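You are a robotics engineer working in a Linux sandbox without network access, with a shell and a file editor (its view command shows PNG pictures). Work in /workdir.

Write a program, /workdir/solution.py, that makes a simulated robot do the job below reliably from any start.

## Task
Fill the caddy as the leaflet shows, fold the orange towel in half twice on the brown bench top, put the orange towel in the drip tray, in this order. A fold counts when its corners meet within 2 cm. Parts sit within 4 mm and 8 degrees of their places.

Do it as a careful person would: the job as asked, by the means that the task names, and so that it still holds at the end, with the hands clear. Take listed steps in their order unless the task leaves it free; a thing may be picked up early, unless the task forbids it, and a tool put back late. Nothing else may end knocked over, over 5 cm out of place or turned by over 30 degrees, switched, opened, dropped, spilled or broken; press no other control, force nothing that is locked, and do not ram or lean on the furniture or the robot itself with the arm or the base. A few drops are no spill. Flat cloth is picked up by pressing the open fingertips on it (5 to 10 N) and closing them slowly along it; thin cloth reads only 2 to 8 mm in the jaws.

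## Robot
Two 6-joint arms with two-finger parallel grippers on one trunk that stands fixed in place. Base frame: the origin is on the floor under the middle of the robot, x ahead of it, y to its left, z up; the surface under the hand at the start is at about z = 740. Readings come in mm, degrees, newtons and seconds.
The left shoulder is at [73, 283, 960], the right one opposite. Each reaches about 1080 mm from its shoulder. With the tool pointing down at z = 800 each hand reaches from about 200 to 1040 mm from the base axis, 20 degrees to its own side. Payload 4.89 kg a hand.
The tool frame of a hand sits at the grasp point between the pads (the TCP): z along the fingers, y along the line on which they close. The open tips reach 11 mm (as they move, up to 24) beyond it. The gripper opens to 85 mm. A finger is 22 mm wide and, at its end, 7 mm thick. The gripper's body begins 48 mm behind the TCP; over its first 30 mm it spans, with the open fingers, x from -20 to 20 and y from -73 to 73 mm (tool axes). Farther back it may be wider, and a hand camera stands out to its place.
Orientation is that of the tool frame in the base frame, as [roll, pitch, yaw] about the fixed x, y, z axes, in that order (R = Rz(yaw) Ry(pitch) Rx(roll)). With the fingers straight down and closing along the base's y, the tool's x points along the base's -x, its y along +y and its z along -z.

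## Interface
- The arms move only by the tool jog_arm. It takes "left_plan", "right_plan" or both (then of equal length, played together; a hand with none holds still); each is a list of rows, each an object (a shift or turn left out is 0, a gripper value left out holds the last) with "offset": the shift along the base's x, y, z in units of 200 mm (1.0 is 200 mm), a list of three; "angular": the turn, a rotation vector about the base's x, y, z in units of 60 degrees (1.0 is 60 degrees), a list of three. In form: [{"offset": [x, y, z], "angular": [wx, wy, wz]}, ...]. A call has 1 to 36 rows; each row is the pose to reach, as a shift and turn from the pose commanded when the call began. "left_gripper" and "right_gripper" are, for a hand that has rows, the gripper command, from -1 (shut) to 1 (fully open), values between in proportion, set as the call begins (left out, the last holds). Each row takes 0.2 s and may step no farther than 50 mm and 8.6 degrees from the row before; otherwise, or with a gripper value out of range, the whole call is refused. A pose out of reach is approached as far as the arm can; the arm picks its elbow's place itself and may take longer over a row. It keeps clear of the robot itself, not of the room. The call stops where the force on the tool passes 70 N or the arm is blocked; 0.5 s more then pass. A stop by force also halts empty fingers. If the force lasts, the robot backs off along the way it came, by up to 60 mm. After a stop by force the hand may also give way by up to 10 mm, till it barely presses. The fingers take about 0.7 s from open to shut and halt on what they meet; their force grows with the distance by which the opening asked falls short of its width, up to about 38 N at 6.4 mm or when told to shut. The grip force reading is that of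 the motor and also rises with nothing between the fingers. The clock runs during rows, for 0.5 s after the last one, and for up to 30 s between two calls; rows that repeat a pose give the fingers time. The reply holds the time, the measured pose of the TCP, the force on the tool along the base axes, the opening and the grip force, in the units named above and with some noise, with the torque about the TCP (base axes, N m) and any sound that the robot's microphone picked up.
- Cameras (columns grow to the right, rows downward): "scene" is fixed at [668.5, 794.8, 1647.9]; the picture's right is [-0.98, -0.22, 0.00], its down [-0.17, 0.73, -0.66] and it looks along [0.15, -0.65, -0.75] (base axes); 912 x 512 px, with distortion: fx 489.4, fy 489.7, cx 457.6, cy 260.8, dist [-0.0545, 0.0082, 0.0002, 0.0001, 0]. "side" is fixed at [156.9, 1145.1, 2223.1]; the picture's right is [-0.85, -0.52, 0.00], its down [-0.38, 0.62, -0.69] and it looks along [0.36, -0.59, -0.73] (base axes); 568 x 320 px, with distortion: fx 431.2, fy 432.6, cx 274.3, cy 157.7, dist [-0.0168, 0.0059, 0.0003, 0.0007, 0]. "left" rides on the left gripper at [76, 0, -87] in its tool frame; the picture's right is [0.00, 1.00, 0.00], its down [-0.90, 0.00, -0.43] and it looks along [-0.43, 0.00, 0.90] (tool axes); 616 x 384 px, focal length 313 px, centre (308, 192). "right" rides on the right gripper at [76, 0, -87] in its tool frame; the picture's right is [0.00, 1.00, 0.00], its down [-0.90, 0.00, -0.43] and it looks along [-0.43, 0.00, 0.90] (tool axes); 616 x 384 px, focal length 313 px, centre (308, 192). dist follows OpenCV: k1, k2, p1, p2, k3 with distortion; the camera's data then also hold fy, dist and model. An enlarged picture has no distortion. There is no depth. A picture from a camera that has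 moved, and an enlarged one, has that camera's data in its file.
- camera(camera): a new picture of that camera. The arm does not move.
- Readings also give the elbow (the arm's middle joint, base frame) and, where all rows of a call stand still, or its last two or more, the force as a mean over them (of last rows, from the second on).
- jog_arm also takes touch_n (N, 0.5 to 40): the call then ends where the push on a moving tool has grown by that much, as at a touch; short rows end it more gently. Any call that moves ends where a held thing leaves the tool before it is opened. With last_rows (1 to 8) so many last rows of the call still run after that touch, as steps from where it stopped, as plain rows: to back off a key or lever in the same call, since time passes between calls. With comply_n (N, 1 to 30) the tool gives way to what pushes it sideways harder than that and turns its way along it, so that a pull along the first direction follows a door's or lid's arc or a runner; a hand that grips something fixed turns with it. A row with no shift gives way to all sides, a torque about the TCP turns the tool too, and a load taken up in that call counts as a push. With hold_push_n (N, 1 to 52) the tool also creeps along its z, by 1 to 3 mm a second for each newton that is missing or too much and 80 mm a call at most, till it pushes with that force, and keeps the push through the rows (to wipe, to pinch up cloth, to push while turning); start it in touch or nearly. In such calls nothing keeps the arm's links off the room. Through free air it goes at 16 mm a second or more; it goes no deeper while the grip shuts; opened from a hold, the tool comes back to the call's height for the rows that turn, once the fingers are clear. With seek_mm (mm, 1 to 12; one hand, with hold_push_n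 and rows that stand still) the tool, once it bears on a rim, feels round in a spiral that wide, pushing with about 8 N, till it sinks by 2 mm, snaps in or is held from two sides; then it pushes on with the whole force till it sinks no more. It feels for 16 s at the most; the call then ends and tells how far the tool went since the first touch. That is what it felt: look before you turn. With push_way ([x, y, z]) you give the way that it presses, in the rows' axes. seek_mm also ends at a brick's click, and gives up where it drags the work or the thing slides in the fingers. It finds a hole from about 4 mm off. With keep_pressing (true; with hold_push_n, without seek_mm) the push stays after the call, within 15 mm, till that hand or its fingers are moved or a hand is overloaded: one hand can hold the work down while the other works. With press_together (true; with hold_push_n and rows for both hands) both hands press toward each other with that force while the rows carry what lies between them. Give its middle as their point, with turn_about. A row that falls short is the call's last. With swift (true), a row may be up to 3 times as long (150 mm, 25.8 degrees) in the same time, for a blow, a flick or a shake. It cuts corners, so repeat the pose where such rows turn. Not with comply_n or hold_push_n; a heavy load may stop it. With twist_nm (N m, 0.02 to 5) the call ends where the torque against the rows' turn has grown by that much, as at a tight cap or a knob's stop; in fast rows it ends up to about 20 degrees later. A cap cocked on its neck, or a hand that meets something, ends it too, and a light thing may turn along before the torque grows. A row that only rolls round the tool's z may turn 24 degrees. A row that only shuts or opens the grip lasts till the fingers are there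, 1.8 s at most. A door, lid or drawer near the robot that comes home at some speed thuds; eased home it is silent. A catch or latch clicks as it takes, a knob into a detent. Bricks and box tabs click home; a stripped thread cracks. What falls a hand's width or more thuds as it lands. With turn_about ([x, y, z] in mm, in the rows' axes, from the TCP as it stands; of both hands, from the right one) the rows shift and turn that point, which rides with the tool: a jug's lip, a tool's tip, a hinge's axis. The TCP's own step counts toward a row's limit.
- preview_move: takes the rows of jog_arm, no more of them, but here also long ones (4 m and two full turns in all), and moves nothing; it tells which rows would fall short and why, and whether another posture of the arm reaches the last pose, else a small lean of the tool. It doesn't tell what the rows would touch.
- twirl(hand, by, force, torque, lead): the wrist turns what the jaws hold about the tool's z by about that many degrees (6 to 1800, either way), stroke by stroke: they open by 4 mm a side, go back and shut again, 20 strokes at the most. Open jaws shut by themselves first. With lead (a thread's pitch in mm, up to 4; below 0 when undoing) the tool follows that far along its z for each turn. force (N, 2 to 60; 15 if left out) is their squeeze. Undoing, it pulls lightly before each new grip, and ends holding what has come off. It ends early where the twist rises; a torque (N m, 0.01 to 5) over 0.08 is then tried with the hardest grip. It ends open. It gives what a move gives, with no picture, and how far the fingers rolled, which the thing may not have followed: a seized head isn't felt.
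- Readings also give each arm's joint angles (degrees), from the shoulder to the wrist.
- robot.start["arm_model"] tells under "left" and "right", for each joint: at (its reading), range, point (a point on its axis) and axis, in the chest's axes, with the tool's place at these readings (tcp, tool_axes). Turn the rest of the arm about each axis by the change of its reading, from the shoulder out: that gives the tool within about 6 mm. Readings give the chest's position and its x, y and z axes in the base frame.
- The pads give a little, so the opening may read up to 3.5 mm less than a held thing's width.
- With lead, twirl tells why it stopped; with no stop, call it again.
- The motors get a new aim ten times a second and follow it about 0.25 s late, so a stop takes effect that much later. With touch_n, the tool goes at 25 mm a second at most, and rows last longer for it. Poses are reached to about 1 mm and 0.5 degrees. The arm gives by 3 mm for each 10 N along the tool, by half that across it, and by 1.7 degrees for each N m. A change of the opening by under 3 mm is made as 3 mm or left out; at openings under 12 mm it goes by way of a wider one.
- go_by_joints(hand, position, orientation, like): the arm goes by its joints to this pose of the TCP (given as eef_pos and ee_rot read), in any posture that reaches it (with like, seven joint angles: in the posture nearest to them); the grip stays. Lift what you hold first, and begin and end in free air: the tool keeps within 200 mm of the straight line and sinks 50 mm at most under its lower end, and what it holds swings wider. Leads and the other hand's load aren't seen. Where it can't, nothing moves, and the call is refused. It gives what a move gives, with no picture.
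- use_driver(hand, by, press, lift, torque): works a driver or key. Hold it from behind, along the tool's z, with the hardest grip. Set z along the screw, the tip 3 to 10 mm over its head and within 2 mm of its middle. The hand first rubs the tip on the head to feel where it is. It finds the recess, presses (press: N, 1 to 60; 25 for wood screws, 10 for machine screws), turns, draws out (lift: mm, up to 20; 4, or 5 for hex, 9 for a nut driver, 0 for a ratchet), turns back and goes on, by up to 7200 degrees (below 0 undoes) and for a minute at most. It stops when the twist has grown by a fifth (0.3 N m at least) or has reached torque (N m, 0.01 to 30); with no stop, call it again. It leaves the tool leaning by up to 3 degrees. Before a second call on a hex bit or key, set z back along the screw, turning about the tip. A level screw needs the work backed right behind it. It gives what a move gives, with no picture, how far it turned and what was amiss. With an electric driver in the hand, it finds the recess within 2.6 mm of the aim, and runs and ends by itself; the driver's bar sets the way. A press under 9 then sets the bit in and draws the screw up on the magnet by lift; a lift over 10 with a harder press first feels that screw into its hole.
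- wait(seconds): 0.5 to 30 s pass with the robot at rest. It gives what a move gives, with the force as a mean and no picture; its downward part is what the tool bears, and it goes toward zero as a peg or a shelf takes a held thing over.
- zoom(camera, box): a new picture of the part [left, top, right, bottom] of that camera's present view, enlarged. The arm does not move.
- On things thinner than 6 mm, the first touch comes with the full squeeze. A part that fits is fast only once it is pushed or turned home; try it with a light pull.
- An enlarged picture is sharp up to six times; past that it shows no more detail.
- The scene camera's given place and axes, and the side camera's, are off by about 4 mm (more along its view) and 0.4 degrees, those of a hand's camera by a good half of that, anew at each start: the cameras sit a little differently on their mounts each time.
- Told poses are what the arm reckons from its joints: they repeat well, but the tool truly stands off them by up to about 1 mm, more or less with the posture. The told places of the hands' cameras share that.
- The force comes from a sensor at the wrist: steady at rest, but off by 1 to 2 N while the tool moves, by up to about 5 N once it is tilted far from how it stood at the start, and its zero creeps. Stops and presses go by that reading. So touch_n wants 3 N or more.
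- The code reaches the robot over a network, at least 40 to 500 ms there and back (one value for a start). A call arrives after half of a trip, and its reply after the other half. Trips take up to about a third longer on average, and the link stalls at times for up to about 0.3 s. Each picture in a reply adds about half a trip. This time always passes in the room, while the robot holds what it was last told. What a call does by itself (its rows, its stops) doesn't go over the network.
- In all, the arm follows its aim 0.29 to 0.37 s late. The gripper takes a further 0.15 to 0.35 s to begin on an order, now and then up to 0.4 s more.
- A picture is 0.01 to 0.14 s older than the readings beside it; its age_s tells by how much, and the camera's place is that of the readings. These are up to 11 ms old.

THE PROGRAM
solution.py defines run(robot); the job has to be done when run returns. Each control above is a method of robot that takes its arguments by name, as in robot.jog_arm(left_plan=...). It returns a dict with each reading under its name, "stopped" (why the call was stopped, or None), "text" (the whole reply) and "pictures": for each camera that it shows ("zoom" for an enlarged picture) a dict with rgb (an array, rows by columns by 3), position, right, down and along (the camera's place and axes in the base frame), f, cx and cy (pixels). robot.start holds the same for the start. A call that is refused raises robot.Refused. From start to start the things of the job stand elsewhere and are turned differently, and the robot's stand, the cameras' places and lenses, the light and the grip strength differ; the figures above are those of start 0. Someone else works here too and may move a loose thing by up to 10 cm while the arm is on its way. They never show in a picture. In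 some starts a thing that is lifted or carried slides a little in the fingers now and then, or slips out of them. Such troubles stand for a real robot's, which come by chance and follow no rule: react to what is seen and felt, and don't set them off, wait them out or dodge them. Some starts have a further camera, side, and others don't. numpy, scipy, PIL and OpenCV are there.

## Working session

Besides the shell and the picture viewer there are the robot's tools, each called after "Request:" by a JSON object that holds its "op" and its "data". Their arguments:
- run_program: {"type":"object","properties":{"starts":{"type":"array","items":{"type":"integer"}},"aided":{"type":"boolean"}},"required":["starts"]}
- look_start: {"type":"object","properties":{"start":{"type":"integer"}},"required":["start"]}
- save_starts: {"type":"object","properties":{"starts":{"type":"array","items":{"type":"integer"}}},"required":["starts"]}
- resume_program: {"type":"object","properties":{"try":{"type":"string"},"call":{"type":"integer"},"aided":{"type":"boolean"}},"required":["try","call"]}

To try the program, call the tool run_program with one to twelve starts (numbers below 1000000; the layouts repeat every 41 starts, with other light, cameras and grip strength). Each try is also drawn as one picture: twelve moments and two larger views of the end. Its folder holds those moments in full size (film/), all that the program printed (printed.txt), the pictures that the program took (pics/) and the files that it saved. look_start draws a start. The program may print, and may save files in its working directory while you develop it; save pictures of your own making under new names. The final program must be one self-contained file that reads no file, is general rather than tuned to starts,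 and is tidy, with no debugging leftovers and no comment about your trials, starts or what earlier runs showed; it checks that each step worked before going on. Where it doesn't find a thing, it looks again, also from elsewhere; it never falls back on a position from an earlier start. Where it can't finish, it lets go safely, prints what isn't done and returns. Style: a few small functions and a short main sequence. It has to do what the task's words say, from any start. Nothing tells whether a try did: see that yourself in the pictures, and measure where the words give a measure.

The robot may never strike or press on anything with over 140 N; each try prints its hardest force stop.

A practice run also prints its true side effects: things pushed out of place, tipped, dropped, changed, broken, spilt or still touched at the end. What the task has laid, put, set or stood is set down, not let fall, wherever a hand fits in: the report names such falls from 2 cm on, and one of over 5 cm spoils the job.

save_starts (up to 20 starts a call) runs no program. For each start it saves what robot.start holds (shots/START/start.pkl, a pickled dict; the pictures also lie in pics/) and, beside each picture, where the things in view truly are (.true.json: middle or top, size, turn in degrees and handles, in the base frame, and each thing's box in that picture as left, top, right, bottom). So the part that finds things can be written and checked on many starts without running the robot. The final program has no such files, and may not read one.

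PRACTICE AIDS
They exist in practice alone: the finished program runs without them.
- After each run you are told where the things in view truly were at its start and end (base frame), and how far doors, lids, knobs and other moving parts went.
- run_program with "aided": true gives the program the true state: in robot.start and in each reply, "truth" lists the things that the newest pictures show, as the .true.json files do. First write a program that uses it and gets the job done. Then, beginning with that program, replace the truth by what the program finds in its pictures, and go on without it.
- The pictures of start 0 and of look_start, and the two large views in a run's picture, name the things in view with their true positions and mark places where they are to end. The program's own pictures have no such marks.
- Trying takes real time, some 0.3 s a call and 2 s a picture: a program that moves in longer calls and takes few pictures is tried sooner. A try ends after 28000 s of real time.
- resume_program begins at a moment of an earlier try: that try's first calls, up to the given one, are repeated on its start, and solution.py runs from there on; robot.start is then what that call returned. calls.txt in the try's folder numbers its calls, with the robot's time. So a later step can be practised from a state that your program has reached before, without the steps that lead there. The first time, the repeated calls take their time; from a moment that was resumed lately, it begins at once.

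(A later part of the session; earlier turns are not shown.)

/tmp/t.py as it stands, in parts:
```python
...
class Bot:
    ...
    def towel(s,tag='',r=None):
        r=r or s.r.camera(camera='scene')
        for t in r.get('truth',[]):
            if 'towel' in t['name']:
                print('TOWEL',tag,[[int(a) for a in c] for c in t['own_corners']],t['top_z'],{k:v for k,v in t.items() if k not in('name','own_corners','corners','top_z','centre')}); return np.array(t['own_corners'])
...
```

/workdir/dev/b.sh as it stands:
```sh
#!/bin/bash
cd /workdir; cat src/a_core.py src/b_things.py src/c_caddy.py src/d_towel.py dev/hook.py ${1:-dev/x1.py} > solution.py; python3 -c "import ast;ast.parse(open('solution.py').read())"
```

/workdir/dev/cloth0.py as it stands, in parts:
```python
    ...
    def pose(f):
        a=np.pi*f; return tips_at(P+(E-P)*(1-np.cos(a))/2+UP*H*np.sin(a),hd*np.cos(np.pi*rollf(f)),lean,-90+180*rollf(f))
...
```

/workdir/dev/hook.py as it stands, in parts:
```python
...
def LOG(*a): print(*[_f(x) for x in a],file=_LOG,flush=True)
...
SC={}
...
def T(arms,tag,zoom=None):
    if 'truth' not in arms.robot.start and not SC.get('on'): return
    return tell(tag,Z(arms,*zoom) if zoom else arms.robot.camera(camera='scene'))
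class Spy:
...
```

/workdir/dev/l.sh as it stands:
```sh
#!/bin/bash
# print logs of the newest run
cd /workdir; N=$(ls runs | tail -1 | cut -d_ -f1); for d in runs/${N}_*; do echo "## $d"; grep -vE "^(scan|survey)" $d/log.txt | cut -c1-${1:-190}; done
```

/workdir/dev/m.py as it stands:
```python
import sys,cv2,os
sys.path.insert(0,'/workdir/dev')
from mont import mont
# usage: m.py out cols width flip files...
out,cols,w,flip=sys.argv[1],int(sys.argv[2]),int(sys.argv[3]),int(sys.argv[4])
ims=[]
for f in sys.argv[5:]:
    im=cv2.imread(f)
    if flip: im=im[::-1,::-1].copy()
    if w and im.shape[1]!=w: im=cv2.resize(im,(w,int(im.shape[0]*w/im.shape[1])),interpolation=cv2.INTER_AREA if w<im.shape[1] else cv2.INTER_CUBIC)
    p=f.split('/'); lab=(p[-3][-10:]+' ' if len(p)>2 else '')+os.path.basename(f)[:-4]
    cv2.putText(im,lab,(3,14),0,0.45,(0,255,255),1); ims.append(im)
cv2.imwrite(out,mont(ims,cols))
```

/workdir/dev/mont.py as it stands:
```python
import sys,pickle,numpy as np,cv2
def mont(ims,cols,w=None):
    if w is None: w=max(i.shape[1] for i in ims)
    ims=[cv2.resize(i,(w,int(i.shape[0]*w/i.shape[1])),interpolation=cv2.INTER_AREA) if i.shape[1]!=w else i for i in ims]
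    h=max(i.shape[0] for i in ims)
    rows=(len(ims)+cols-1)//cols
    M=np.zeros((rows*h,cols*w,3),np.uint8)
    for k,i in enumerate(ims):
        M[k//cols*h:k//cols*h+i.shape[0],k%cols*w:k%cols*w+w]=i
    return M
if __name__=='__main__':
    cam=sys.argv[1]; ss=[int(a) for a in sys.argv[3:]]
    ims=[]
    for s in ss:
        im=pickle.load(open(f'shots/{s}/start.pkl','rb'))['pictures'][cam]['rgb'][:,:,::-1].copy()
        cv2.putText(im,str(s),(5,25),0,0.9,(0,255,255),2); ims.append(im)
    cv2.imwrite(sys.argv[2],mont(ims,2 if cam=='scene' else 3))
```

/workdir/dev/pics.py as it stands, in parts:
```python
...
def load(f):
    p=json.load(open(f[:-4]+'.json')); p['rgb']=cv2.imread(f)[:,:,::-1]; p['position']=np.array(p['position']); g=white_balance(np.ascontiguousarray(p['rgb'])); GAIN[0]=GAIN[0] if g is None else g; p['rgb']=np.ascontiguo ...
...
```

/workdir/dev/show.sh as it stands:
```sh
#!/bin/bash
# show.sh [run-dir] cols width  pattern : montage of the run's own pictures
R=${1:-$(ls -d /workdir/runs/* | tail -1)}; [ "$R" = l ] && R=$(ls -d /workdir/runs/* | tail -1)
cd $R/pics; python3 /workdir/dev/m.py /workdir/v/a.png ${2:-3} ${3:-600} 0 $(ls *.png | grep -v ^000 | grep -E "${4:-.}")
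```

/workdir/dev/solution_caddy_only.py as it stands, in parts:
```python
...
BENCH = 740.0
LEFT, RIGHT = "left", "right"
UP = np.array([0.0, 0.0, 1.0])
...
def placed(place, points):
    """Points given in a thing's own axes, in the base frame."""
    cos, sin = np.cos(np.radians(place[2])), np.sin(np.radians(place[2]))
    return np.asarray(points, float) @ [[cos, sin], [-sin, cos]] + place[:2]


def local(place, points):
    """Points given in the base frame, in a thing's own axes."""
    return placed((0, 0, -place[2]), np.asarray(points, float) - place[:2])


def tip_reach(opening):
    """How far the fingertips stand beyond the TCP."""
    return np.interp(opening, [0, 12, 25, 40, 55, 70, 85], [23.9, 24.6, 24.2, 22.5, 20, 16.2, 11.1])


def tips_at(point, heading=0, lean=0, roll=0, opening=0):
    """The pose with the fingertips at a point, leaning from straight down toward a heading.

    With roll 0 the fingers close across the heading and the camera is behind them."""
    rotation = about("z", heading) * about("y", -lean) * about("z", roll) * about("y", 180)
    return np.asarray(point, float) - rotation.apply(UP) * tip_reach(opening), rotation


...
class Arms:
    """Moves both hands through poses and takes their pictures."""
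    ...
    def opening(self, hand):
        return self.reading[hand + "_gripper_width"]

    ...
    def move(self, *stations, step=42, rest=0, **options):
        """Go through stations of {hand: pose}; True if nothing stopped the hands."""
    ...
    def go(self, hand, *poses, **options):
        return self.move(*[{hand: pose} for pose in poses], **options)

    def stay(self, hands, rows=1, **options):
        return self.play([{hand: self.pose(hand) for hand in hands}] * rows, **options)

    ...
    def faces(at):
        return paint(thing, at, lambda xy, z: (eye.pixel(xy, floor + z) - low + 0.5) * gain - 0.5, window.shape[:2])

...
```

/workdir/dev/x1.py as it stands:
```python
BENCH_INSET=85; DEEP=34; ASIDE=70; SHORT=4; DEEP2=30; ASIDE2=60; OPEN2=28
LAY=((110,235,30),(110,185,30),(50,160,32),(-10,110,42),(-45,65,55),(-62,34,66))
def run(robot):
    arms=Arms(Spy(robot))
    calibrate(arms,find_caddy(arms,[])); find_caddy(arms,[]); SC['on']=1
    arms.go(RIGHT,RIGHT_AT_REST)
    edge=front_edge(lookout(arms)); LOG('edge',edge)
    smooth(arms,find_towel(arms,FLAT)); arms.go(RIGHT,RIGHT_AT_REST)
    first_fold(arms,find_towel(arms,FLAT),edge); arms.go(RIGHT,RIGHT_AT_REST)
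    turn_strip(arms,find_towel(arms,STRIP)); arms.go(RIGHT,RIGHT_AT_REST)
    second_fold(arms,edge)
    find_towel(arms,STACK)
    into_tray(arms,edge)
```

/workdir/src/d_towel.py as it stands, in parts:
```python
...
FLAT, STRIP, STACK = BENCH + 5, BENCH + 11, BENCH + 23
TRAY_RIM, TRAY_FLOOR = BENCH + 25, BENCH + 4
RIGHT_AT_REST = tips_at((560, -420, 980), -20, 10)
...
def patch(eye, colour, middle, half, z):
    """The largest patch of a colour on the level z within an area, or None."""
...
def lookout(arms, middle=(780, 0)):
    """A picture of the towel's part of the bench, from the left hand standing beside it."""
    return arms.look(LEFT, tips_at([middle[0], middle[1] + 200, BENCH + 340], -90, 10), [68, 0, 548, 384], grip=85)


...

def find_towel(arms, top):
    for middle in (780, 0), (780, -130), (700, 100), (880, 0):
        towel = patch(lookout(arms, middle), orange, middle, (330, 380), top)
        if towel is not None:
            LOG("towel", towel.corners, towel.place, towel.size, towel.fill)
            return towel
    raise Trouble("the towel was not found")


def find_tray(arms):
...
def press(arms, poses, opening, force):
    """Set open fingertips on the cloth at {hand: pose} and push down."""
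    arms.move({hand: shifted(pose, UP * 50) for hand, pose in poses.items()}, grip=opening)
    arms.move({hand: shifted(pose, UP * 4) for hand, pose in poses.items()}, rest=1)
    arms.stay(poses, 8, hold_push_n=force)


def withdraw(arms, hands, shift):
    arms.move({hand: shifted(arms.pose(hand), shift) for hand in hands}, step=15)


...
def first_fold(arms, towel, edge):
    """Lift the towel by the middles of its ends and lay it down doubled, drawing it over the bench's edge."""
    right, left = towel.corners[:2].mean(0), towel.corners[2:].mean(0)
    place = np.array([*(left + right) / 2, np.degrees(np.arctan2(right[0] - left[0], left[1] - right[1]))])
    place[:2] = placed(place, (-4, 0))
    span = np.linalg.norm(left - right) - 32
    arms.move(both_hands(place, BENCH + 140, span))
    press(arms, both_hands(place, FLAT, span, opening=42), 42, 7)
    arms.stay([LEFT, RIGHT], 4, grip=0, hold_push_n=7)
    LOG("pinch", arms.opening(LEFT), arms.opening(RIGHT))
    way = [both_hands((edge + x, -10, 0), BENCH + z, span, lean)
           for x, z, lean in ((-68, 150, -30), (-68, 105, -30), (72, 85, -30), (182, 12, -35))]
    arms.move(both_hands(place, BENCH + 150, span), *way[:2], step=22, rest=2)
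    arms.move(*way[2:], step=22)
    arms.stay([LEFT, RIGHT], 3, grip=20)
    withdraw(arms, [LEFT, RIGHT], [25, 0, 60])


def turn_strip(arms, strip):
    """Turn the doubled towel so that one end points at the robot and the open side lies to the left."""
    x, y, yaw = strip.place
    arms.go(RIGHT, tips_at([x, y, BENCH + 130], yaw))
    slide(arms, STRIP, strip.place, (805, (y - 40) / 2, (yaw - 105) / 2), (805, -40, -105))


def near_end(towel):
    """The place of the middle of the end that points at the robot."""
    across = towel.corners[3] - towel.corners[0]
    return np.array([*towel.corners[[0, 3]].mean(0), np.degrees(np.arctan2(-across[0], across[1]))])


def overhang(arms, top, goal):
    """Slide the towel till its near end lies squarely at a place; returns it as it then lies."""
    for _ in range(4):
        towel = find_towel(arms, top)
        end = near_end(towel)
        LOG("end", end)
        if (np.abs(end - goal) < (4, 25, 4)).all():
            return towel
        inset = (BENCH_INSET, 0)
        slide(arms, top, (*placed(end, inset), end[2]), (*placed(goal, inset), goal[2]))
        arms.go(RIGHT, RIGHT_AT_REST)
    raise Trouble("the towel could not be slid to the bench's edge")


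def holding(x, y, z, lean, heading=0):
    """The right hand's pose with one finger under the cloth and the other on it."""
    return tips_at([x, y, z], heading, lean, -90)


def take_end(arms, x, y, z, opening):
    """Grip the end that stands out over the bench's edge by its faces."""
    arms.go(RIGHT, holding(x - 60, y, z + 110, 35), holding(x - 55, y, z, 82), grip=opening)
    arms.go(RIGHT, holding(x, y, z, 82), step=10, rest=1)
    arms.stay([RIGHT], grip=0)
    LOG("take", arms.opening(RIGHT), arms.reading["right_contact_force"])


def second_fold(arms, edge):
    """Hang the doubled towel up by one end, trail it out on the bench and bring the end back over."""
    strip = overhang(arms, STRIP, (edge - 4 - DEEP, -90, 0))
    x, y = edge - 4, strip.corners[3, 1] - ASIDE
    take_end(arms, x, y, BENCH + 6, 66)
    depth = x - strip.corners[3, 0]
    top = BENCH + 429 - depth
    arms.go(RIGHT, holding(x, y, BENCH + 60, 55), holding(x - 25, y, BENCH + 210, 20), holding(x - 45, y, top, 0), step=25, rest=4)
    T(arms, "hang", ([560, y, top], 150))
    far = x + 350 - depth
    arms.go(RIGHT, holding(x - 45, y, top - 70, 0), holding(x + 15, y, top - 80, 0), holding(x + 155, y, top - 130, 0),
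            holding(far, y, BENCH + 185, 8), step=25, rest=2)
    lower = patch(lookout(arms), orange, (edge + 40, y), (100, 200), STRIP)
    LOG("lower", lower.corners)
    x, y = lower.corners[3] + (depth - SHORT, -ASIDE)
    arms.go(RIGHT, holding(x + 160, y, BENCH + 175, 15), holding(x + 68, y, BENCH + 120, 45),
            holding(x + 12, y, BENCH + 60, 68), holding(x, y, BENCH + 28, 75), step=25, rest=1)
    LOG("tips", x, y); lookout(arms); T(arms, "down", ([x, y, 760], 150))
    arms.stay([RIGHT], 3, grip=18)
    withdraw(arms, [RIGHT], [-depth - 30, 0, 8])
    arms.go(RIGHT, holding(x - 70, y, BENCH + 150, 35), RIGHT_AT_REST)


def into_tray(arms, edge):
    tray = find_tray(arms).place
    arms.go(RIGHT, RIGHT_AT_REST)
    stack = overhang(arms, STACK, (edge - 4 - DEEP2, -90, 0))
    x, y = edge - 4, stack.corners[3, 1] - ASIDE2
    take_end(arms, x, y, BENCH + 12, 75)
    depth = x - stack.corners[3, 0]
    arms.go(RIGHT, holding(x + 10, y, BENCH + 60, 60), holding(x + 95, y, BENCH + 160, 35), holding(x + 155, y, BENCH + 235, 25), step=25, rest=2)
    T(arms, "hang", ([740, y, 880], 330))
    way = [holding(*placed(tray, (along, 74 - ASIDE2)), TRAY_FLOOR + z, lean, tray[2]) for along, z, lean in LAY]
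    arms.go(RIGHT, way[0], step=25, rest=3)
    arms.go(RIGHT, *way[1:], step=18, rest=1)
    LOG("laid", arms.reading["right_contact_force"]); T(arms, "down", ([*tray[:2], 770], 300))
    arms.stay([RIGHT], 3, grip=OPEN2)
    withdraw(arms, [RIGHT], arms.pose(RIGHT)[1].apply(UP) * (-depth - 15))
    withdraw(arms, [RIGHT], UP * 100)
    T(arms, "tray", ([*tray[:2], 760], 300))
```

Request:
{"op": "run_program", "data": {"starts": [12], "aided": true}}

```text
start 12: the program crashed; ended at 164 s after 77 calls; force stops 0; side effects: none; picture: runs/044_start12/film.png
truly, at the start (base frame, mm): mains filter middle [935.0, 248.0, 767.0], turned -50.0 degrees; grease tub middle [850.0, 507.0, 759.0], turned -89.0 degrees; blanking cap middle [845.0, 281.0, 750.0], turned -83.0 degrees; door catch middle [937.0, 321.0, 754.0], turned -82.0 degrees; sealed bearing middle [843.0, 349.0, 747.0], turned -67.0 degrees; thermostat middle [1050.0, 487.0, 755.0], turned -91.0 degrees; tape reel middle [989.0, 395.0, 748.0], turned -101.0 degrees; motor brush middle [840.0, 449.0, 754.0], turned -99.0 degrees; orange towel middle [805.0, -15.0, 744.0], its own corners [[671.0, -225.0, 743.0], [944.0, -225.0, 743.0], [953.0, 192.0, 743.0], [657.0, 194.0, 744.0]], 99% lying open; brown bench top top [960.0, 0.0, 740.0], turned -90.0 degrees; drip top [898.0, -391.0, 744.0], turned -77.0 degrees; spares caddy middle [710.0, 370.0, 748.0], turned -90.0 degrees; drip tray middle [898.0, -391.0, 752.0], turned -77.0 degrees
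truly, at the end (base frame, mm): mains filter middle [935.0, 248.0, 767.0], turned -50.0 degrees; grease tub middle [850.0, 507.0, 759.0], turned -89.0 degrees; blanking cap middle [845.0, 281.0, 750.0], turned -83.0 degrees; door catch middle [937.0, 321.0, 754.0], turned -82.0 degrees; sealed bearing middle [843.0, 349.0, 747.0], turned -67.0 degrees; thermostat middle [1050.0, 487.0, 755.0], turned -91.0 degrees; tape reel middle [989.0, 395.0, 748.0], turned -101.0 degrees; motor brush middle [840.0, 449.0, 754.0], turned -99.0 degrees; orange towel middle [684.0, -90.0, 727.0], its own corners [[570.0, -32.0, 625.0], [582.0, -30.0, 619.0], [870.0, -4.0, 744.0], [873.0, -23.0, 750.0]], 39% lying open; brown bench top top [960.0, 0.0, 740.0], turned -90.0 degrees; drip top [898.0, -391.0, 744.0], turned -77.0 degrees; spares caddy middle [710.0, 370.0, 748.0], turned -90.0 degrees; drip tray middle [898.0, -391.0, 752.0], turned -77.0 degrees
Traceback (most recent call last):
  File "solution.py", line 880, in run
    second_fold(arms,edge)
    ~~~~~~~~~~~^^^^^^^^^^^
  File "solution.py", line 795, in second_fold
    strip = overhang(arms, STRIP, (edge - 4 - DEEP, -90, 0))
  File "solution.py", line 777, in overhang
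    raise Trouble("the towel could not be slid to the bench's edge")
<run_path>.Trouble: the towel could not be slid to the bench's edge
```

```bash
cd /workdir; dev/l.sh; dev/show.sh l 5 340 zoom
```

```text
## runs/044_start12
calibrate [32] [0.12 -0.86 -5.8 0.07 0.13 0.12 710 370 0.26] 0.90
   TRUE  [[671 -225 743] [944 -225 743] [953 192 743] [657 194 744]] top 769
edge 587
   TRUE  [[671 -225 743] [944 -225 743] [953 192 743] [657 194 744]] top 769
towel [[673 -227] [946 -224] [953 196] [657 195]] [806 -28 0.32] [296 449] 0.90
   TRUE  [[636 -222 743] [934 -227 743] [943 191 743] [644 194 744]] top 746
towel [[638 -225] [937 -226] [944 194] [644 195]] [792 -15.6 -0.77] [303 425] 0.97
pinch 5.1 6.4
    # 76 left hand out of reach, approached as far as the arm can: row 3 (row 3: joint 3 at its end (1 is at the shoulder); short by 7.0 mm and 0.0 degrees)
   TRUE  [[638 -210 749] [637 -214 743] [653 203 744] [672 204 750]] top 762
towel [[639 -212] [785 -225] [801 196] [654 206]] [716 -9.9 -2.1] [156 427] 0.91
   TRUE  [[607 -28 749] [603 -29 743] [996 53 744] [1001 34 750]] top 774
towel [[656 -159] [1020 -99] [993 61] [608 -20]] [813 -44 9.5] [399 178] 0.82
end [632 -90 19.0]
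   TRUE  [[553 -24 724] [561 -24 709] [948 34 744] [953 15 750]] top 762
towel [[574 -162] [968 -121] [947 41] [573 -17.4]] [760 -61 6.1] [405 165] 0.88
end [573 -90 0.42]
   TRUE  [[555 -23 694] [565 -23 685] [929 26 744] [933 7 750]] top 762
towel [[584 -151] [944 -129] [928 33] [577 -12.0]] [758 -62 4.4] [364 165] 0.91
end [581 -81 2.6]
   TRUE  [[564 -27 659] [574 -26 652] [899 8 744] [902 -11 750]] top 762
towel [[583 -160] [909 -149] [898 14.5] [579 -10.5]] [743 -75 2.7] [329 165] 0.92
end [581 -85 1.7]
```

View /workdir/v/a.png

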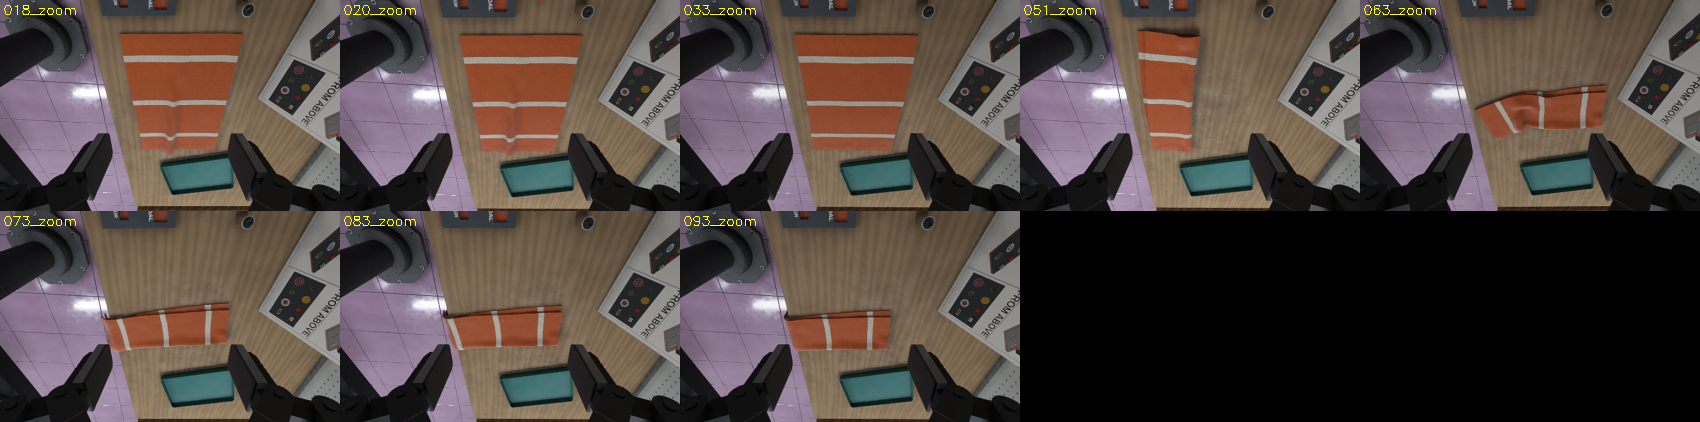

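```bash
cd /workdir; python3 - <<'EOF'
s=open('src/d_towel.py').read()
s=s.replace("(72, 85, -30), (182, 12, -35))]","(35, 85, -30), (145, 12, -35))]")
a=s.index("def turn_strip"); b=s.index("def near_end")
s=s[:a]+'''def turn_strip(arms, strip, edge):
    """Turn the doubled towel under both hands, till one end points at the robot and the open side lies to the right."""
    def hands(place, z):
        return {hand: tips_at([*placed(place, (along, 0)), z], place[2], opening=85)
                for hand, along in ((LEFT, -115), (RIGHT, 105))}

    start, goal = strip.place - (0, 0, 90), np.array([edge - 4 - DEEP + strip.size[1] / 2, -60, 0])
    arms.move(hands(start, BENCH + 130))
    press(arms, hands(start, STRIP), 85, 5)
    level = np.mean([arms.pose(hand)[0][2] for hand in (LEFT, RIGHT)]) - tip_reach(85)
    way = [start + (goal - start) * (min(1.5 * share, 1), share ** 3, share) for share in np.linspace(0, 1, 25)[1:]]
    arms.move(*[hands(place, level) for place in way], hold_push_n=5)
    withdraw(arms, [LEFT, RIGHT], UP * 80)


'''+s[b:]
s=s.replace("(edge - 4 - DEEP, -90, 0)","(edge - 4 - DEEP, -60, 0)").replace("(edge - 4 - DEEP2, -90, 0)","(edge - 4 - DEEP2, -60, 0)")
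s=s.replace("strip.corners[3, 1] - ASIDE","strip.corners[0, 1] + ASIDE").replace("strip.corners[3, 0]","strip.corners[0, 0]")
s=s.replace("lower.corners[3] + (depth - SHORT, -ASIDE)","lower.corners[0] + (depth - SHORT, ASIDE)")
s=s.replace("stack.corners[3, 1] - ASIDE2","stack.corners[0, 1] + ASIDE2").replace("stack.corners[3, 0]","stack.corners[0, 0]").replace("74 - ASIDE2","ASIDE2 - 74")
open('src/d_towel.py','w').write(s)
s=open('dev/x1.py').read()
s=s.replace("DEEP=34","DEEP=22").replace("DEEP2=30","DEEP2=22").replace("find_towel(arms,STRIP)); ","find_towel(arms,STRIP),edge); ")
open('dev/x1.py','w').write(s)
EOF
dev/b.sh
```

```text
(no output)
```

Request:
{"op": "run_program", "data": {"starts": [12], "aided": true}}

```text
start 12: the program crashed; ended at 158 s after 77 calls; force stops 0; side effects: none; picture: runs/045_start12/film.png
truly, at the start (base frame, mm): mains filter middle [935.0, 248.0, 767.0], turned -50.0 degrees; grease tub middle [850.0, 507.0, 759.0], turned -89.0 degrees; blanking cap middle [845.0, 281.0, 750.0], turned -83.0 degrees; door catch middle [937.0, 321.0, 754.0], turned -82.0 degrees; sealed bearing middle [843.0, 349.0, 747.0], turned -67.0 degrees; thermostat middle [1050.0, 487.0, 755.0], turned -91.0 degrees; tape reel middle [989.0, 395.0, 748.0], turned -101.0 degrees; motor brush middle [840.0, 449.0, 754.0], turned -99.0 degrees; orange towel middle [805.0, -15.0, 744.0], its own corners [[671.0, -225.0, 743.0], [944.0, -225.0, 743.0], [953.0, 192.0, 743.0], [657.0, 194.0, 744.0]], 99% lying open; brown bench top top [960.0, 0.0, 740.0], turned -90.0 degrees; drip top [898.0, -391.0, 744.0], turned -77.0 degrees; spares caddy middle [710.0, 370.0, 748.0], turned -90.0 degrees; drip tray middle [898.0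, -391.0, 752.0], turned -77.0 degrees
truly, at the end (base frame, mm): mains filter middle [935.0, 248.0, 767.0], turned -50.0 degrees; grease tub middle [850.0, 507.0, 759.0], turned -89.0 degrees; blanking cap middle [845.0, 281.0, 750.0], turned -83.0 degrees; door catch middle [937.0, 321.0, 754.0], turned -82.0 degrees; sealed bearing middle [843.0, 349.0, 747.0], turned -67.0 degrees; thermostat middle [1050.0, 487.0, 755.0], turned -91.0 degrees; tape reel middle [989.0, 395.0, 748.0], turned -101.0 degrees; motor brush middle [840.0, 449.0, 754.0], turned -99.0 degrees; orange towel middle [746.0, -68.0, 743.0], its own corners [[953.0, -135.0, 749.0], [953.0, -137.0, 743.0], [563.0, -135.0, 705.0], [554.0, -135.0, 714.0]], 49% lying open; brown bench top top [960.0, 0.0, 740.0], turned -90.0 degrees; drip top [898.0, -391.0, 744.0], turned -77.0 degrees; spares caddy middle [710.0, 370.0, 748.0], turned -90.0 degrees; drip tray middle [898.0, -391.0, 752.0], turned -77.0 degrees
Traceback (most recent call last):
  File "solution.py", line 888, in run
    second_fold(arms,edge)
    ~~~~~~~~~~~^^^^^^^^^^^
  File "solution.py", line 803, in second_fold
    strip = overhang(arms, STRIP, (edge - 4 - DEEP, -60, 0))
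  File "solution.py", line 785, in overhang
    raise Trouble("the towel could not be slid to the bench's edge")
<run_path>.Trouble: the towel could not be slid to the bench's edge
```

```bash
cd /workdir; dev/l.sh; dev/show.sh l 5 340 zoom
```

```text
## runs/045_start12
calibrate [32] [-0.00 -0.87 -5.9 0.08 0.12 0.11 710 370 0.24] 0.79
   TRUE  [[671 -225 743] [944 -225 743] [953 192 743] [657 194 744]] top 769
edge 587
   TRUE  [[671 -225 743] [944 -225 743] [953 192 743] [657 194 744]] top 769
towel [[673 -226] [946 -225] [953 196] [657 196]] [806 -29 0.27] [296 450] 0.90
   TRUE  [[636 -222 743] [934 -227 743] [943 191 743] [644 194 744]] top 745
towel [[638 -225] [936 -227] [944 194] [644 195]] [792 -15.2 -0.90] [303 424] 0.97
pinch 4.5 4.5
   TRUE  [[604 -218 749] [603 -218 743] [601 198 744] [601 197 750]] top 767
towel [[606 -221] [753 -221] [740 197] [600 198]] [671 -12.1 1.5] [154 425] 0.93
   TRUE  [[972 -144 749] [971 -146 743] [561 -122 737] [561 -122 746]] top 751
towel [[565 -124] [975 -145] [985 8.7] [572 26]] [775 -59 -2.4] [416 156] 0.95
end [568 -49 -2.5]
   TRUE  [[971 -139 749] [971 -140 743] [559 -133 733] [558 -133 741]] top 752
towel [[564 -133] [974 -138] [976 14.6] [568 15.7]] [770 -62 -0.74] [412 158] 0.95
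end [566 -59 -1.5]
   TRUE  [[969 -136 749] [969 -137 743] [559 -135 729] [557 -135 737]] top 752
towel [[566 -134] [972 -135] [971 16.9] [568 15.6]] [769 -60 -0.45] [407 159] 0.94
end [567 -59 -0.69]
   TRUE  [[965 -134 749] [965 -136 743] [563 -136 715] [556 -136 727]] top 752
towel [[573 -136] [967 -133] [965 18.9] [573 16.0]] [769 -60 -0.30] [399 161] 0.93
end [573 -60 0.02]
```

View /workdir/v/a.png

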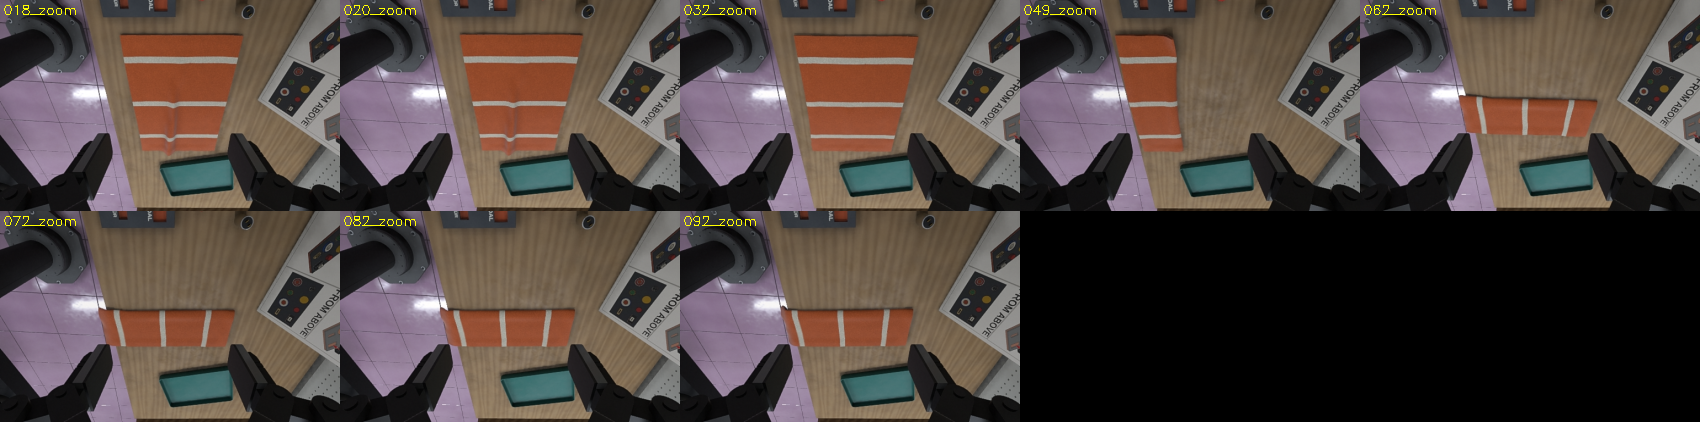

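```bash
cd /workdir; python3 - <<'EOF'
s=open('src/d_towel.py').read()
s=s.replace('''def find_towel(arms, top):
    for middle in (780, 0), (780, -130), (700, 100), (880, 0):''','''def find_towel(arms, top, expected=(780, 0)):
    for middle in expected, (780, -130), (700, 100), (880, 0):''')
a=s.index("def near_end"); b=s.index("def overhang")
s=s[:a]+'''def near_end(towel):
    """The place of the middle of the end that points at the robot."""
    along = local(towel.place, towel.corners[[0, 3]])[:, 0].mean()
    return np.array([*placed(towel.place, (along, 0)), towel.place[2]])


'''+s[b:]
s=s.replace("        towel = find_towel(arms, top)\n        end = near_end(towel)","        end = near_end(find_towel(arms, top, goal[:2]))").replace("            return towel\n        inset","            return end\n        inset")
s=s.replace('''    strip = overhang(arms, STRIP, (edge - 4 - DEEP, -60, 0))
    x, y = edge - 4, strip.corners[0, 1] + ASIDE''','''    end = overhang(arms, STRIP, (edge - 4 - DEEP, -60, 0))
    x, y = edge - 4, end[1] + ASIDE''').replace("strip.corners[0, 0]","end[0]")
s=s.replace('''    lower = patch(lookout(arms), orange, (edge + 40, y), (100, 200), STRIP)
    LOG("lower", lower.corners)
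    x, y = lower.corners[0] + (depth - SHORT, ASIDE)''','''    lower = near_end(patch(lookout(arms, end[:2]), orange, (edge + 60, y), (110, 200), STRIP))
    LOG("lower", lower)
    x, y = lower[:2] + (depth - SHORT, ASIDE)''').replace("lookout(arms); T(arms, \"down\"","lookout(arms, end[:2]); T(arms, \"down\"")
s=s.replace('''    stack = overhang(arms, STACK, (edge - 4 - DEEP2, -60, 0))
    x, y = edge - 4, stack.corners[0, 1] + ASIDE2''','''    end = overhang(arms, STACK, (edge - 4 - DEEP2, -60, 0))
    x, y = edge - 4, end[1] + ASIDE2''').replace("stack.corners[0, 0]","end[0]").replace("ASIDE2 - 74","ASIDE2")
open('src/d_towel.py','w').write(s)
EOF
cat > dev/x1.py <<'EOF'
BENCH_INSET=85; DEEP=22; ASIDE=-5; SHORT=0; DEEP2=22; ASIDE2=-15; OPEN2=28
LAY=((110,235,30),(110,185,30),(50,160,32),(-10,110,42),(-45,65,55),(-62,34,66))
def run(robot):
    arms=Arms(Spy(robot)); SC['on']=1; edge=587; arms.correction[LEFT]=np.array([0,-.87,-5.9,.08,.12,.11])
    second_fold(arms,edge)
    find_towel(arms,STACK,(edge,-60))
    into_tray(arms,edge)
EOF
dev/b.sh; grep -n zoom runs/045_start12/calls.txt
```

```text
15:15 25.3 s zoom
17:17 26.6 s zoom
26:26 46.5 s zoom
38:38 78.6 s zoom
47:47 101.8 s zoom
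55:55 115.5 s zoom
63:63 129.0 s zoom
71:71 144.0 s zoom
```

Request:
{"op": "resume_program", "data": {"try": "045_start12", "call": 47, "aided": true}}

```text
start 12: the program ran to its end; ended at 202 s after 53 calls; force stops 0; side effects: none; picture: runs/046_start12/film.png
truly, at the start (base frame, mm): mains filter middle [935.0, 248.0, 767.0], turned -50.0 degrees; grease tub middle [850.0, 507.0, 759.0], turned -89.0 degrees; blanking cap middle [845.0, 281.0, 750.0], turned -83.0 degrees; door catch middle [937.0, 321.0, 754.0], turned -82.0 degrees; sealed bearing middle [843.0, 349.0, 747.0], turned -67.0 degrees; thermostat middle [1050.0, 487.0, 755.0], turned -91.0 degrees; tape reel middle [989.0, 395.0, 748.0], turned -101.0 degrees; motor brush middle [840.0, 449.0, 754.0], turned -99.0 degrees; orange towel middle [805.0, -15.0, 744.0], its own corners [[671.0, -225.0, 743.0], [944.0, -225.0, 743.0], [953.0, 192.0, 743.0], [657.0, 194.0, 744.0]], 99% lying open; brown bench top top [960.0, 0.0, 740.0], turned -90.0 degrees; drip top [898.0, -391.0, 744.0], turned -77.0 degrees; spares caddy middle [710.0, 370.0, 748.0], turned -90.0 degrees; drip tray middle [898.0, -391.0, 752.0], turned -77.0 degrees
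truly, at the end (base frame, mm): mains filter middle [935.0, 248.0, 767.0], turned -50.0 degrees; grease tub middle [850.0, 507.0, 759.0], turned -89.0 degrees; blanking cap middle [845.0, 281.0, 750.0], turned -83.0 degrees; door catch middle [937.0, 321.0, 754.0], turned -82.0 degrees; sealed bearing middle [843.0, 349.0, 747.0], turned -67.0 degrees; thermostat middle [1050.0, 487.0, 755.0], turned -91.0 degrees; tape reel middle [989.0, 395.0, 748.0], turned -101.0 degrees; motor brush middle [840.0, 449.0, 754.0], turned -99.0 degrees; orange towel middle [894.0, -407.0, 755.0], its own corners [[806.0, -494.0, 747.0], [802.0, -495.0, 753.0], [804.0, -485.0, 759.0], [820.0, -489.0, 766.0]], 27% lying open; brown bench top top [960.0, 0.0, 740.0], turned -90.0 degrees; drip top [881.0, -395.0, 744.0], turned -78.0 degrees; drip tray middle [881.0, -395.0, 752.0], turned -78.0 degrees; spares caddy middle [710.0, 370.0, 748.0], turned -90.0 degrees
```

```bash
cd /workdir; dev/l.sh; dev/show.sh l 4 420 zoom
```

```text
## runs/046_start12
   TRUE  [[972 -144 749] [971 -146 743] [561 -122 737] [561 -122 746]] top 751
towel [[562 -124] [890 -137] [892 12.3] [569 28]] [729 -57 -2.8] [330 156] 0.94
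end [565 -49 -2.8]
   TRUE  [[972 -141 749] [972 -143 743] [560 -131 736] [560 -131 744]] top 752
towel [[561 -132] [891 -137] [891 13.7] [563 20]] [727 -60 -1.3] [332 156] 0.95
end [562 -57 -1.3]
take 5.6 [2.6 -1.4 2.3]
   TRUE hang [[525 -118 748] [512 -134 753] [536 -128 1169] [544 -130 1165]] top 1171 spread 32
   TRUE  [[627 -126 743] [626 -126 749] [903 -129 945] [914 -131 940]] top 949
lower [627 -51 0.00]
tips 648 -56
   TRUE  [[627 -126 743] [625 -126 749] [623 -109 756] [630 -121 758]] top 777 spread 17.5
   TRUE down [[627 -126 743] [625 -126 749] [623 -109 756] [630 -121 758]] top 777 spread 17.5
   TRUE  [[627 -126 743] [626 -126 749] [622 -110 755] [634 -121 760]] top 778 spread 16.8
towel [[624 -122] [830 -129] [820 32] [626 32]] [727 -49 0.00] [206 164] 0.92
   TRUE  [[627 -126 743] [626 -126 749] [622 -110 755] [634 -121 760]] top 778 spread 16.8
tray [896 -395 12.6] [291 230] 0.99
   TRUE  [[627 -126 743] [626 -126 749] [622 -110 755] [634 -121 760]] top 778 spread 16.8
towel [[623 -121] [830 -129] [820 32] [625 32]] [726 -49 0.00] [207 164] 0.92
end [624 -49 0.00]
   TRUE  [[566 -136 735] [562 -136 745] [559 -120 750] [570 -131 759]] top 776 spread 17.5
towel [[564 -133] [766 -139] [758 23] [564 23]] [664 -58 -0.34] [206 163] 0.92
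end [564 -57 -0.34]
take 10.4 [3.0 -1.8 2.7]
   TRUE hang [[715 -132 986] [724 -134 992] [736 -122 1000] [749 -131 993]] top 1000 spread 34
laid [3.9 0.60 12.3]
   TRUE down [[825 -485 771] [828 -488 782] [833 -475 799] [848 -481 802]] top 802 spread 23
   TRUE tray [[806 -494 747] [802 -495 753] [804 -485 759] [820 -489 766]] top 773 spread 19.0
```

View /workdir/v/a.png

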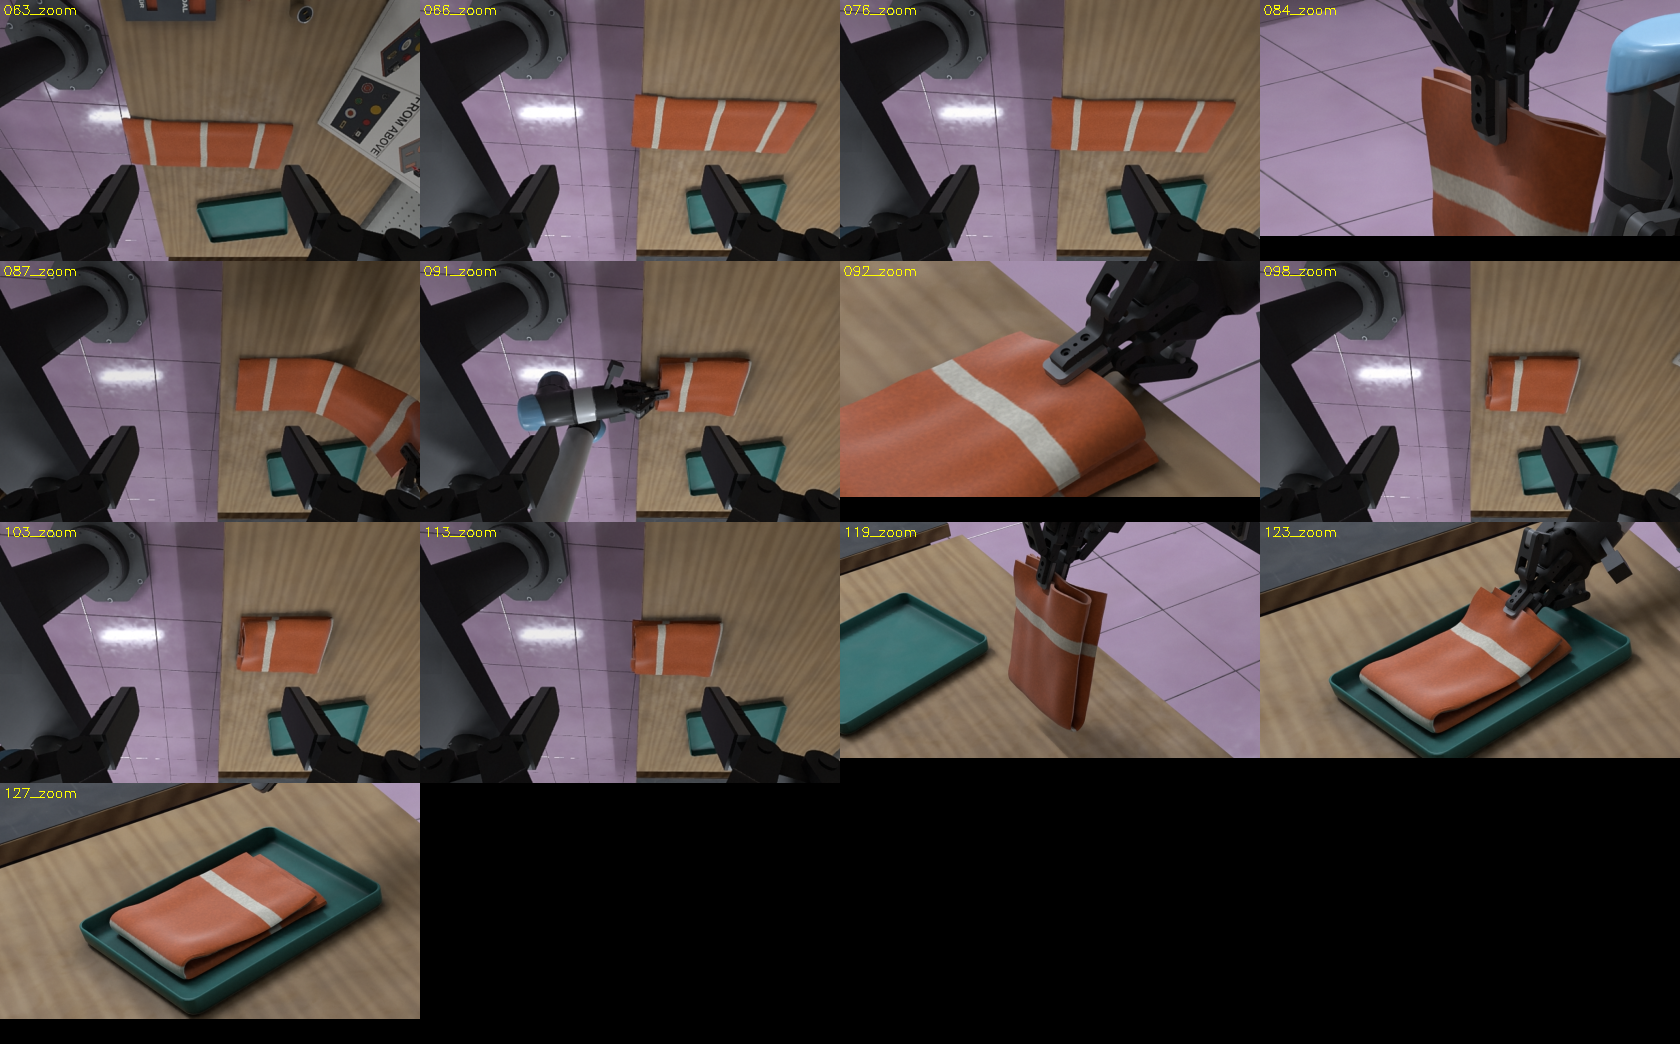

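```bash
cd /workdir; python3 - <<'EOF'
s=open('src/d_towel.py').read()
a=s.index("def take_end")
s=s[:a]+'''def take_end(arms, x, y, z, opening, lean):
    """Grip the end that stands out over the bench's edge by its faces."""
    arms.go(RIGHT, holding(x - 60, y, z + 110, 35), holding(x - 55, y, z, lean), grip=opening)
    arms.go(RIGHT, holding(x, y, z, lean), step=10, rest=1)
    arms.stay([RIGHT], grip=0)
    LOG("take", arms.opening(RIGHT), arms.reading["right_contact_force"])


def second_fold(arms, edge):
    """Hang the doubled towel up by one end, trail it out on the bench and bring the end back over."""
    end = overhang(arms, STRIP, (edge - P.over, -60, 0))
    x, y = edge + P.x1, end[1] + P.aside
    take_end(arms, x, y, BENCH + P.z1, P.open1, P.lean1)
    depth = x - end[0]
    T(arms, "took", ([x, y, 750], 150) if P.pics else None)
    top = BENCH + 429 - depth
    arms.go(RIGHT, holding(x, y, BENCH + 60, 50), holding(x - 25, y, BENCH + 210, 20), holding(x - 45, y, top, 0), step=25, rest=4)
    far = x + 345 - depth
    arms.go(RIGHT, holding(x - 45, y, top - 70, 0), holding(x + 15, y, top - 80, 0), holding(x + 155, y, top - 130, 0),
            holding(far, y, BENCH + 185, 8), step=25, rest=2)
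    lower = near_end(patch(lookout(arms, end[:2]), orange, (edge + 60, y), (110, 200), STRIP))
    LOG("lower", lower)
    x, y = lower[:2] + (depth - P.short, P.aside + P.dy)
    way = [holding(x + dx, y + dy, BENCH + z, lean) for dx, dy, z, lean in P.back]
    if P.pics:
        arms.go(RIGHT, *way[:-1], step=25, rest=1); T(arms, "near", ([x, y, 760], 150))
    arms.go(RIGHT, *way[-1:] if P.pics else way, step=25, rest=1)
    LOG("tips", x, y, arms.reading["right_contact_force"]); T(arms, "down", ([x, y, 760], 150) if P.pics else None)
    arms.stay([RIGHT], 3, grip=18)
    withdraw(arms, [RIGHT], [-depth - 30, 0, 8])
    arms.go(RIGHT, holding(x - 70, y, BENCH + 150, 35), RIGHT_AT_REST)


def into_tray(arms, edge):
    tray = find_tray(arms).place
    arms.go(RIGHT, RIGHT_AT_REST)
    end = overhang(arms, STACK, (edge - P.over2, -60, 0))
    x, y = edge + P.x2, end[1] + P.aside2
    take_end(arms, x, y, BENCH + P.z2, P.open2, P.lean2)
    depth = x - end[0]
    T(arms, "took", ([x, y, 750], 150) if P.pics else None)
    arms.go(RIGHT, holding(x + 10, y, BENCH + 60, 52), holding(x + 95, y, BENCH + 160, 35), holding(x + 155, y, BENCH + 235, 25), step=25, rest=2)
    way = [holding(*placed(tray, (along, P.aside2)), TRAY_FLOOR + z, lean, tray[2]) for along, z, lean in P.lay]
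    arms.go(RIGHT, way[0], step=25, rest=3)
    arms.go(RIGHT, *way[1:], step=18, rest=1)
    LOG("laid", arms.reading["right_contact_force"]); T(arms, "down", ([*tray[:2], 770], 300) if P.pics else None)
    arms.stay([RIGHT], 3, grip=P.release2)
    LOG("open", arms.reading["right_contact_force"])
    withdraw(arms, [RIGHT], arms.pose(RIGHT)[1].apply(UP) * (-depth - 15))
    withdraw(arms, [RIGHT], UP * 100)
    T(arms, "tray", ([*tray[:2], 760], 300)); LOG("traymoved", SC.get("tray", tray) - tray)
'''
s=s.replace("BENCH_INSET","85").replace("edge - 4 - DEEP + strip","edge - P.over - 4 + strip")
open('src/d_towel.py','w').write(s)
EOF
cat > dev/par.py <<'EOF'
class P:
    pics=1
    over=24; x1=1; z1=10; open1=55; lean1=60; aside=-12; short=3; dy=0
    back=((160,0,175,15),(68,-5,115,35),(15,-12,55,50),(2,-12,30,60),(0,0,27,75))
    over2=22; x2=4; z2=16; open2=68; lean2=58; aside2=-15; release2=28
    lay=((125,235,30),(125,185,30),(65,160,32),(5,110,40),(-30,65,50),(-45,34,60))
EOF
cat > dev/x1.py <<'EOF'
def run(robot):
    arms=Arms(Spy(robot)); SC['on']=1; edge=587; arms.correction[LEFT]=np.array([0,-.87,-5.9,.08,.12,.11])
    second_fold(arms,edge)
    into_tray(arms,edge)
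EOF
sed -i 's#dev/hook.py#dev/hook.py dev/par.py#' dev/b.sh; sed -i 's/(scan|survey)/(scan|survey|towel)/' dev/l.sh; dev/b.sh
```

```text
(no output)
```

Request:
{"op": "resume_program", "data": {"try": "045_start12", "call": 47, "aided": true}}

```text
start 12: the program ran to its end; ended at 186 s after 43 calls; force stops 0; side effects: none; picture: runs/047_start12/film.png
truly, at the start (base frame, mm): mains filter middle [935.0, 248.0, 767.0], turned -50.0 degrees; grease tub middle [850.0, 507.0, 759.0], turned -89.0 degrees; blanking cap middle [845.0, 281.0, 750.0], turned -83.0 degrees; door catch middle [937.0, 321.0, 754.0], turned -82.0 degrees; sealed bearing middle [843.0, 349.0, 747.0], turned -67.0 degrees; thermostat middle [1050.0, 487.0, 755.0], turned -91.0 degrees; tape reel middle [989.0, 395.0, 748.0], turned -101.0 degrees; motor brush middle [840.0, 449.0, 754.0], turned -99.0 degrees; orange towel middle [805.0, -15.0, 744.0], its own corners [[671.0, -225.0, 743.0], [944.0, -225.0, 743.0], [953.0, 192.0, 743.0], [657.0, 194.0, 744.0]], 99% lying open; brown bench top top [960.0, 0.0, 740.0], turned -90.0 degrees; drip top [898.0, -391.0, 744.0], turned -77.0 degrees; spares caddy middle [710.0, 370.0, 748.0], turned -90.0 degrees; drip tray middle [898.0, -391.0, 752.0], turned -77.0 degrees
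truly, at the end (base frame, mm): mains filter middle [935.0, 248.0, 767.0], turned -50.0 degrees; grease tub middle [850.0, 507.0, 759.0], turned -89.0 degrees; blanking cap middle [845.0, 281.0, 750.0], turned -83.0 degrees; door catch middle [937.0, 321.0, 754.0], turned -82.0 degrees; sealed bearing middle [843.0, 349.0, 747.0], turned -67.0 degrees; thermostat middle [1050.0, 487.0, 755.0], turned -91.0 degrees; tape reel middle [989.0, 395.0, 748.0], turned -101.0 degrees; motor brush middle [840.0, 449.0, 754.0], turned -99.0 degrees; orange towel middle [921.0, -396.0, 757.0], its own corners [[844.0, -486.0, 747.0], [823.0, -472.0, 752.0], [843.0, -485.0, 759.0], [844.0, -487.0, 765.0]], 27% lying open; brown bench top top [960.0, 0.0, 740.0], turned -90.0 degrees; drip top [898.0, -391.0, 744.0], turned -77.0 degrees; drip tray middle [898.0, -391.0, 752.0], turned -77.0 degrees; spares caddy middle [710.0, 370.0, 748.0], turned -90.0 degrees
```

```bash
cd /workdir; dev/l.sh; cat > dev/sz.py <<'EOF'
import sys,json,glob,subprocess
R=sorted(glob.glob('/workdir/runs/*'))[-1] if len(sys.argv)<2 or sys.argv[1]=='l' else sys.argv[1]
s=json.load(open(R+'/pics/000_scene.json'))['position']
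fs=[f for f in sorted(glob.glob(R+'/pics/*_zoom.png')) if json.load(open(f[:-4]+'.json'))['position']==s]
subprocess.run(['python3','/workdir/dev/m.py','/workdir/v/a.png','3','440','0']+fs)
EOF
python3 dev/sz.py
```

```text
## runs/047_start12
   TRUE  [[972 -144 749] [971 -146 743] [561 -122 737] [561 -122 746]] top 751
end [566 -49 -2.8]
take 5.6 [2.1 -0.30 3.1]
   TRUE took [[972 -144 749] [971 -146 743] [562 -120 752] [564 -121 759]] top 764
   TRUE  [[625 -151 743] [612 -136 749] [908 -121 943] [914 -122 948]] top 948
lower [613 -70 1.6]
   TRUE near [[624 -151 743] [612 -136 749] [622 -154 775] [619 -155 785]] top 787 spread 21
tips 632 -82 [2.5 -1.9 2.7]
   TRUE down [[624 -151 743] [612 -136 749] [615 -143 765] [612 -143 773]] top 790 spread 19.2
   TRUE  [[624 -151 743] [612 -136 748] [615 -144 755] [612 -146 761]] top 788 spread 19.2
tray [896 -394 12.6] [290 230] 0.99
   TRUE  [[624 -151 743] [612 -136 748] [615 -144 755] [612 -146 761]] top 788 spread 19.2
end [612 -67 0.47]
   TRUE  [[578 -143 743] [566 -127 748] [569 -136 755] [566 -138 761]] top 786 spread 20.0
end [568 -59 0.00]
take 10.4 [2.3 -0.20 3.4]
   TRUE took [[576 -140 747] [566 -124 756] [570 -136 761] [568 -138 769]] top 778 spread 18.9
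laid [2.0 -0.50 2.9]
   TRUE down [[843 -482 756] [840 -472 777] [846 -483 780] [846 -486 788]] top 800 spread 15.2
open [2.0 -0.60 3.0]
   TRUE tray [[844 -486 747] [823 -472 752] [843 -485 759] [844 -487 765]] top 786 spread 26
traymoved [2.2 3.2 0.43]Traceback (most recent call last):
  File "/workdir/dev/sz.py", line 3, in <module>
    s=json.load(open(R+'/pics/000_scene.json'))['position']
                ~~~~^^^^^^^^^^^^^^^^^^^^^^^^^^
FileNotFoundError: [Errno 2] No such file or directory: '/workdir/runs/047_start12/pics/000_scene.json'
```

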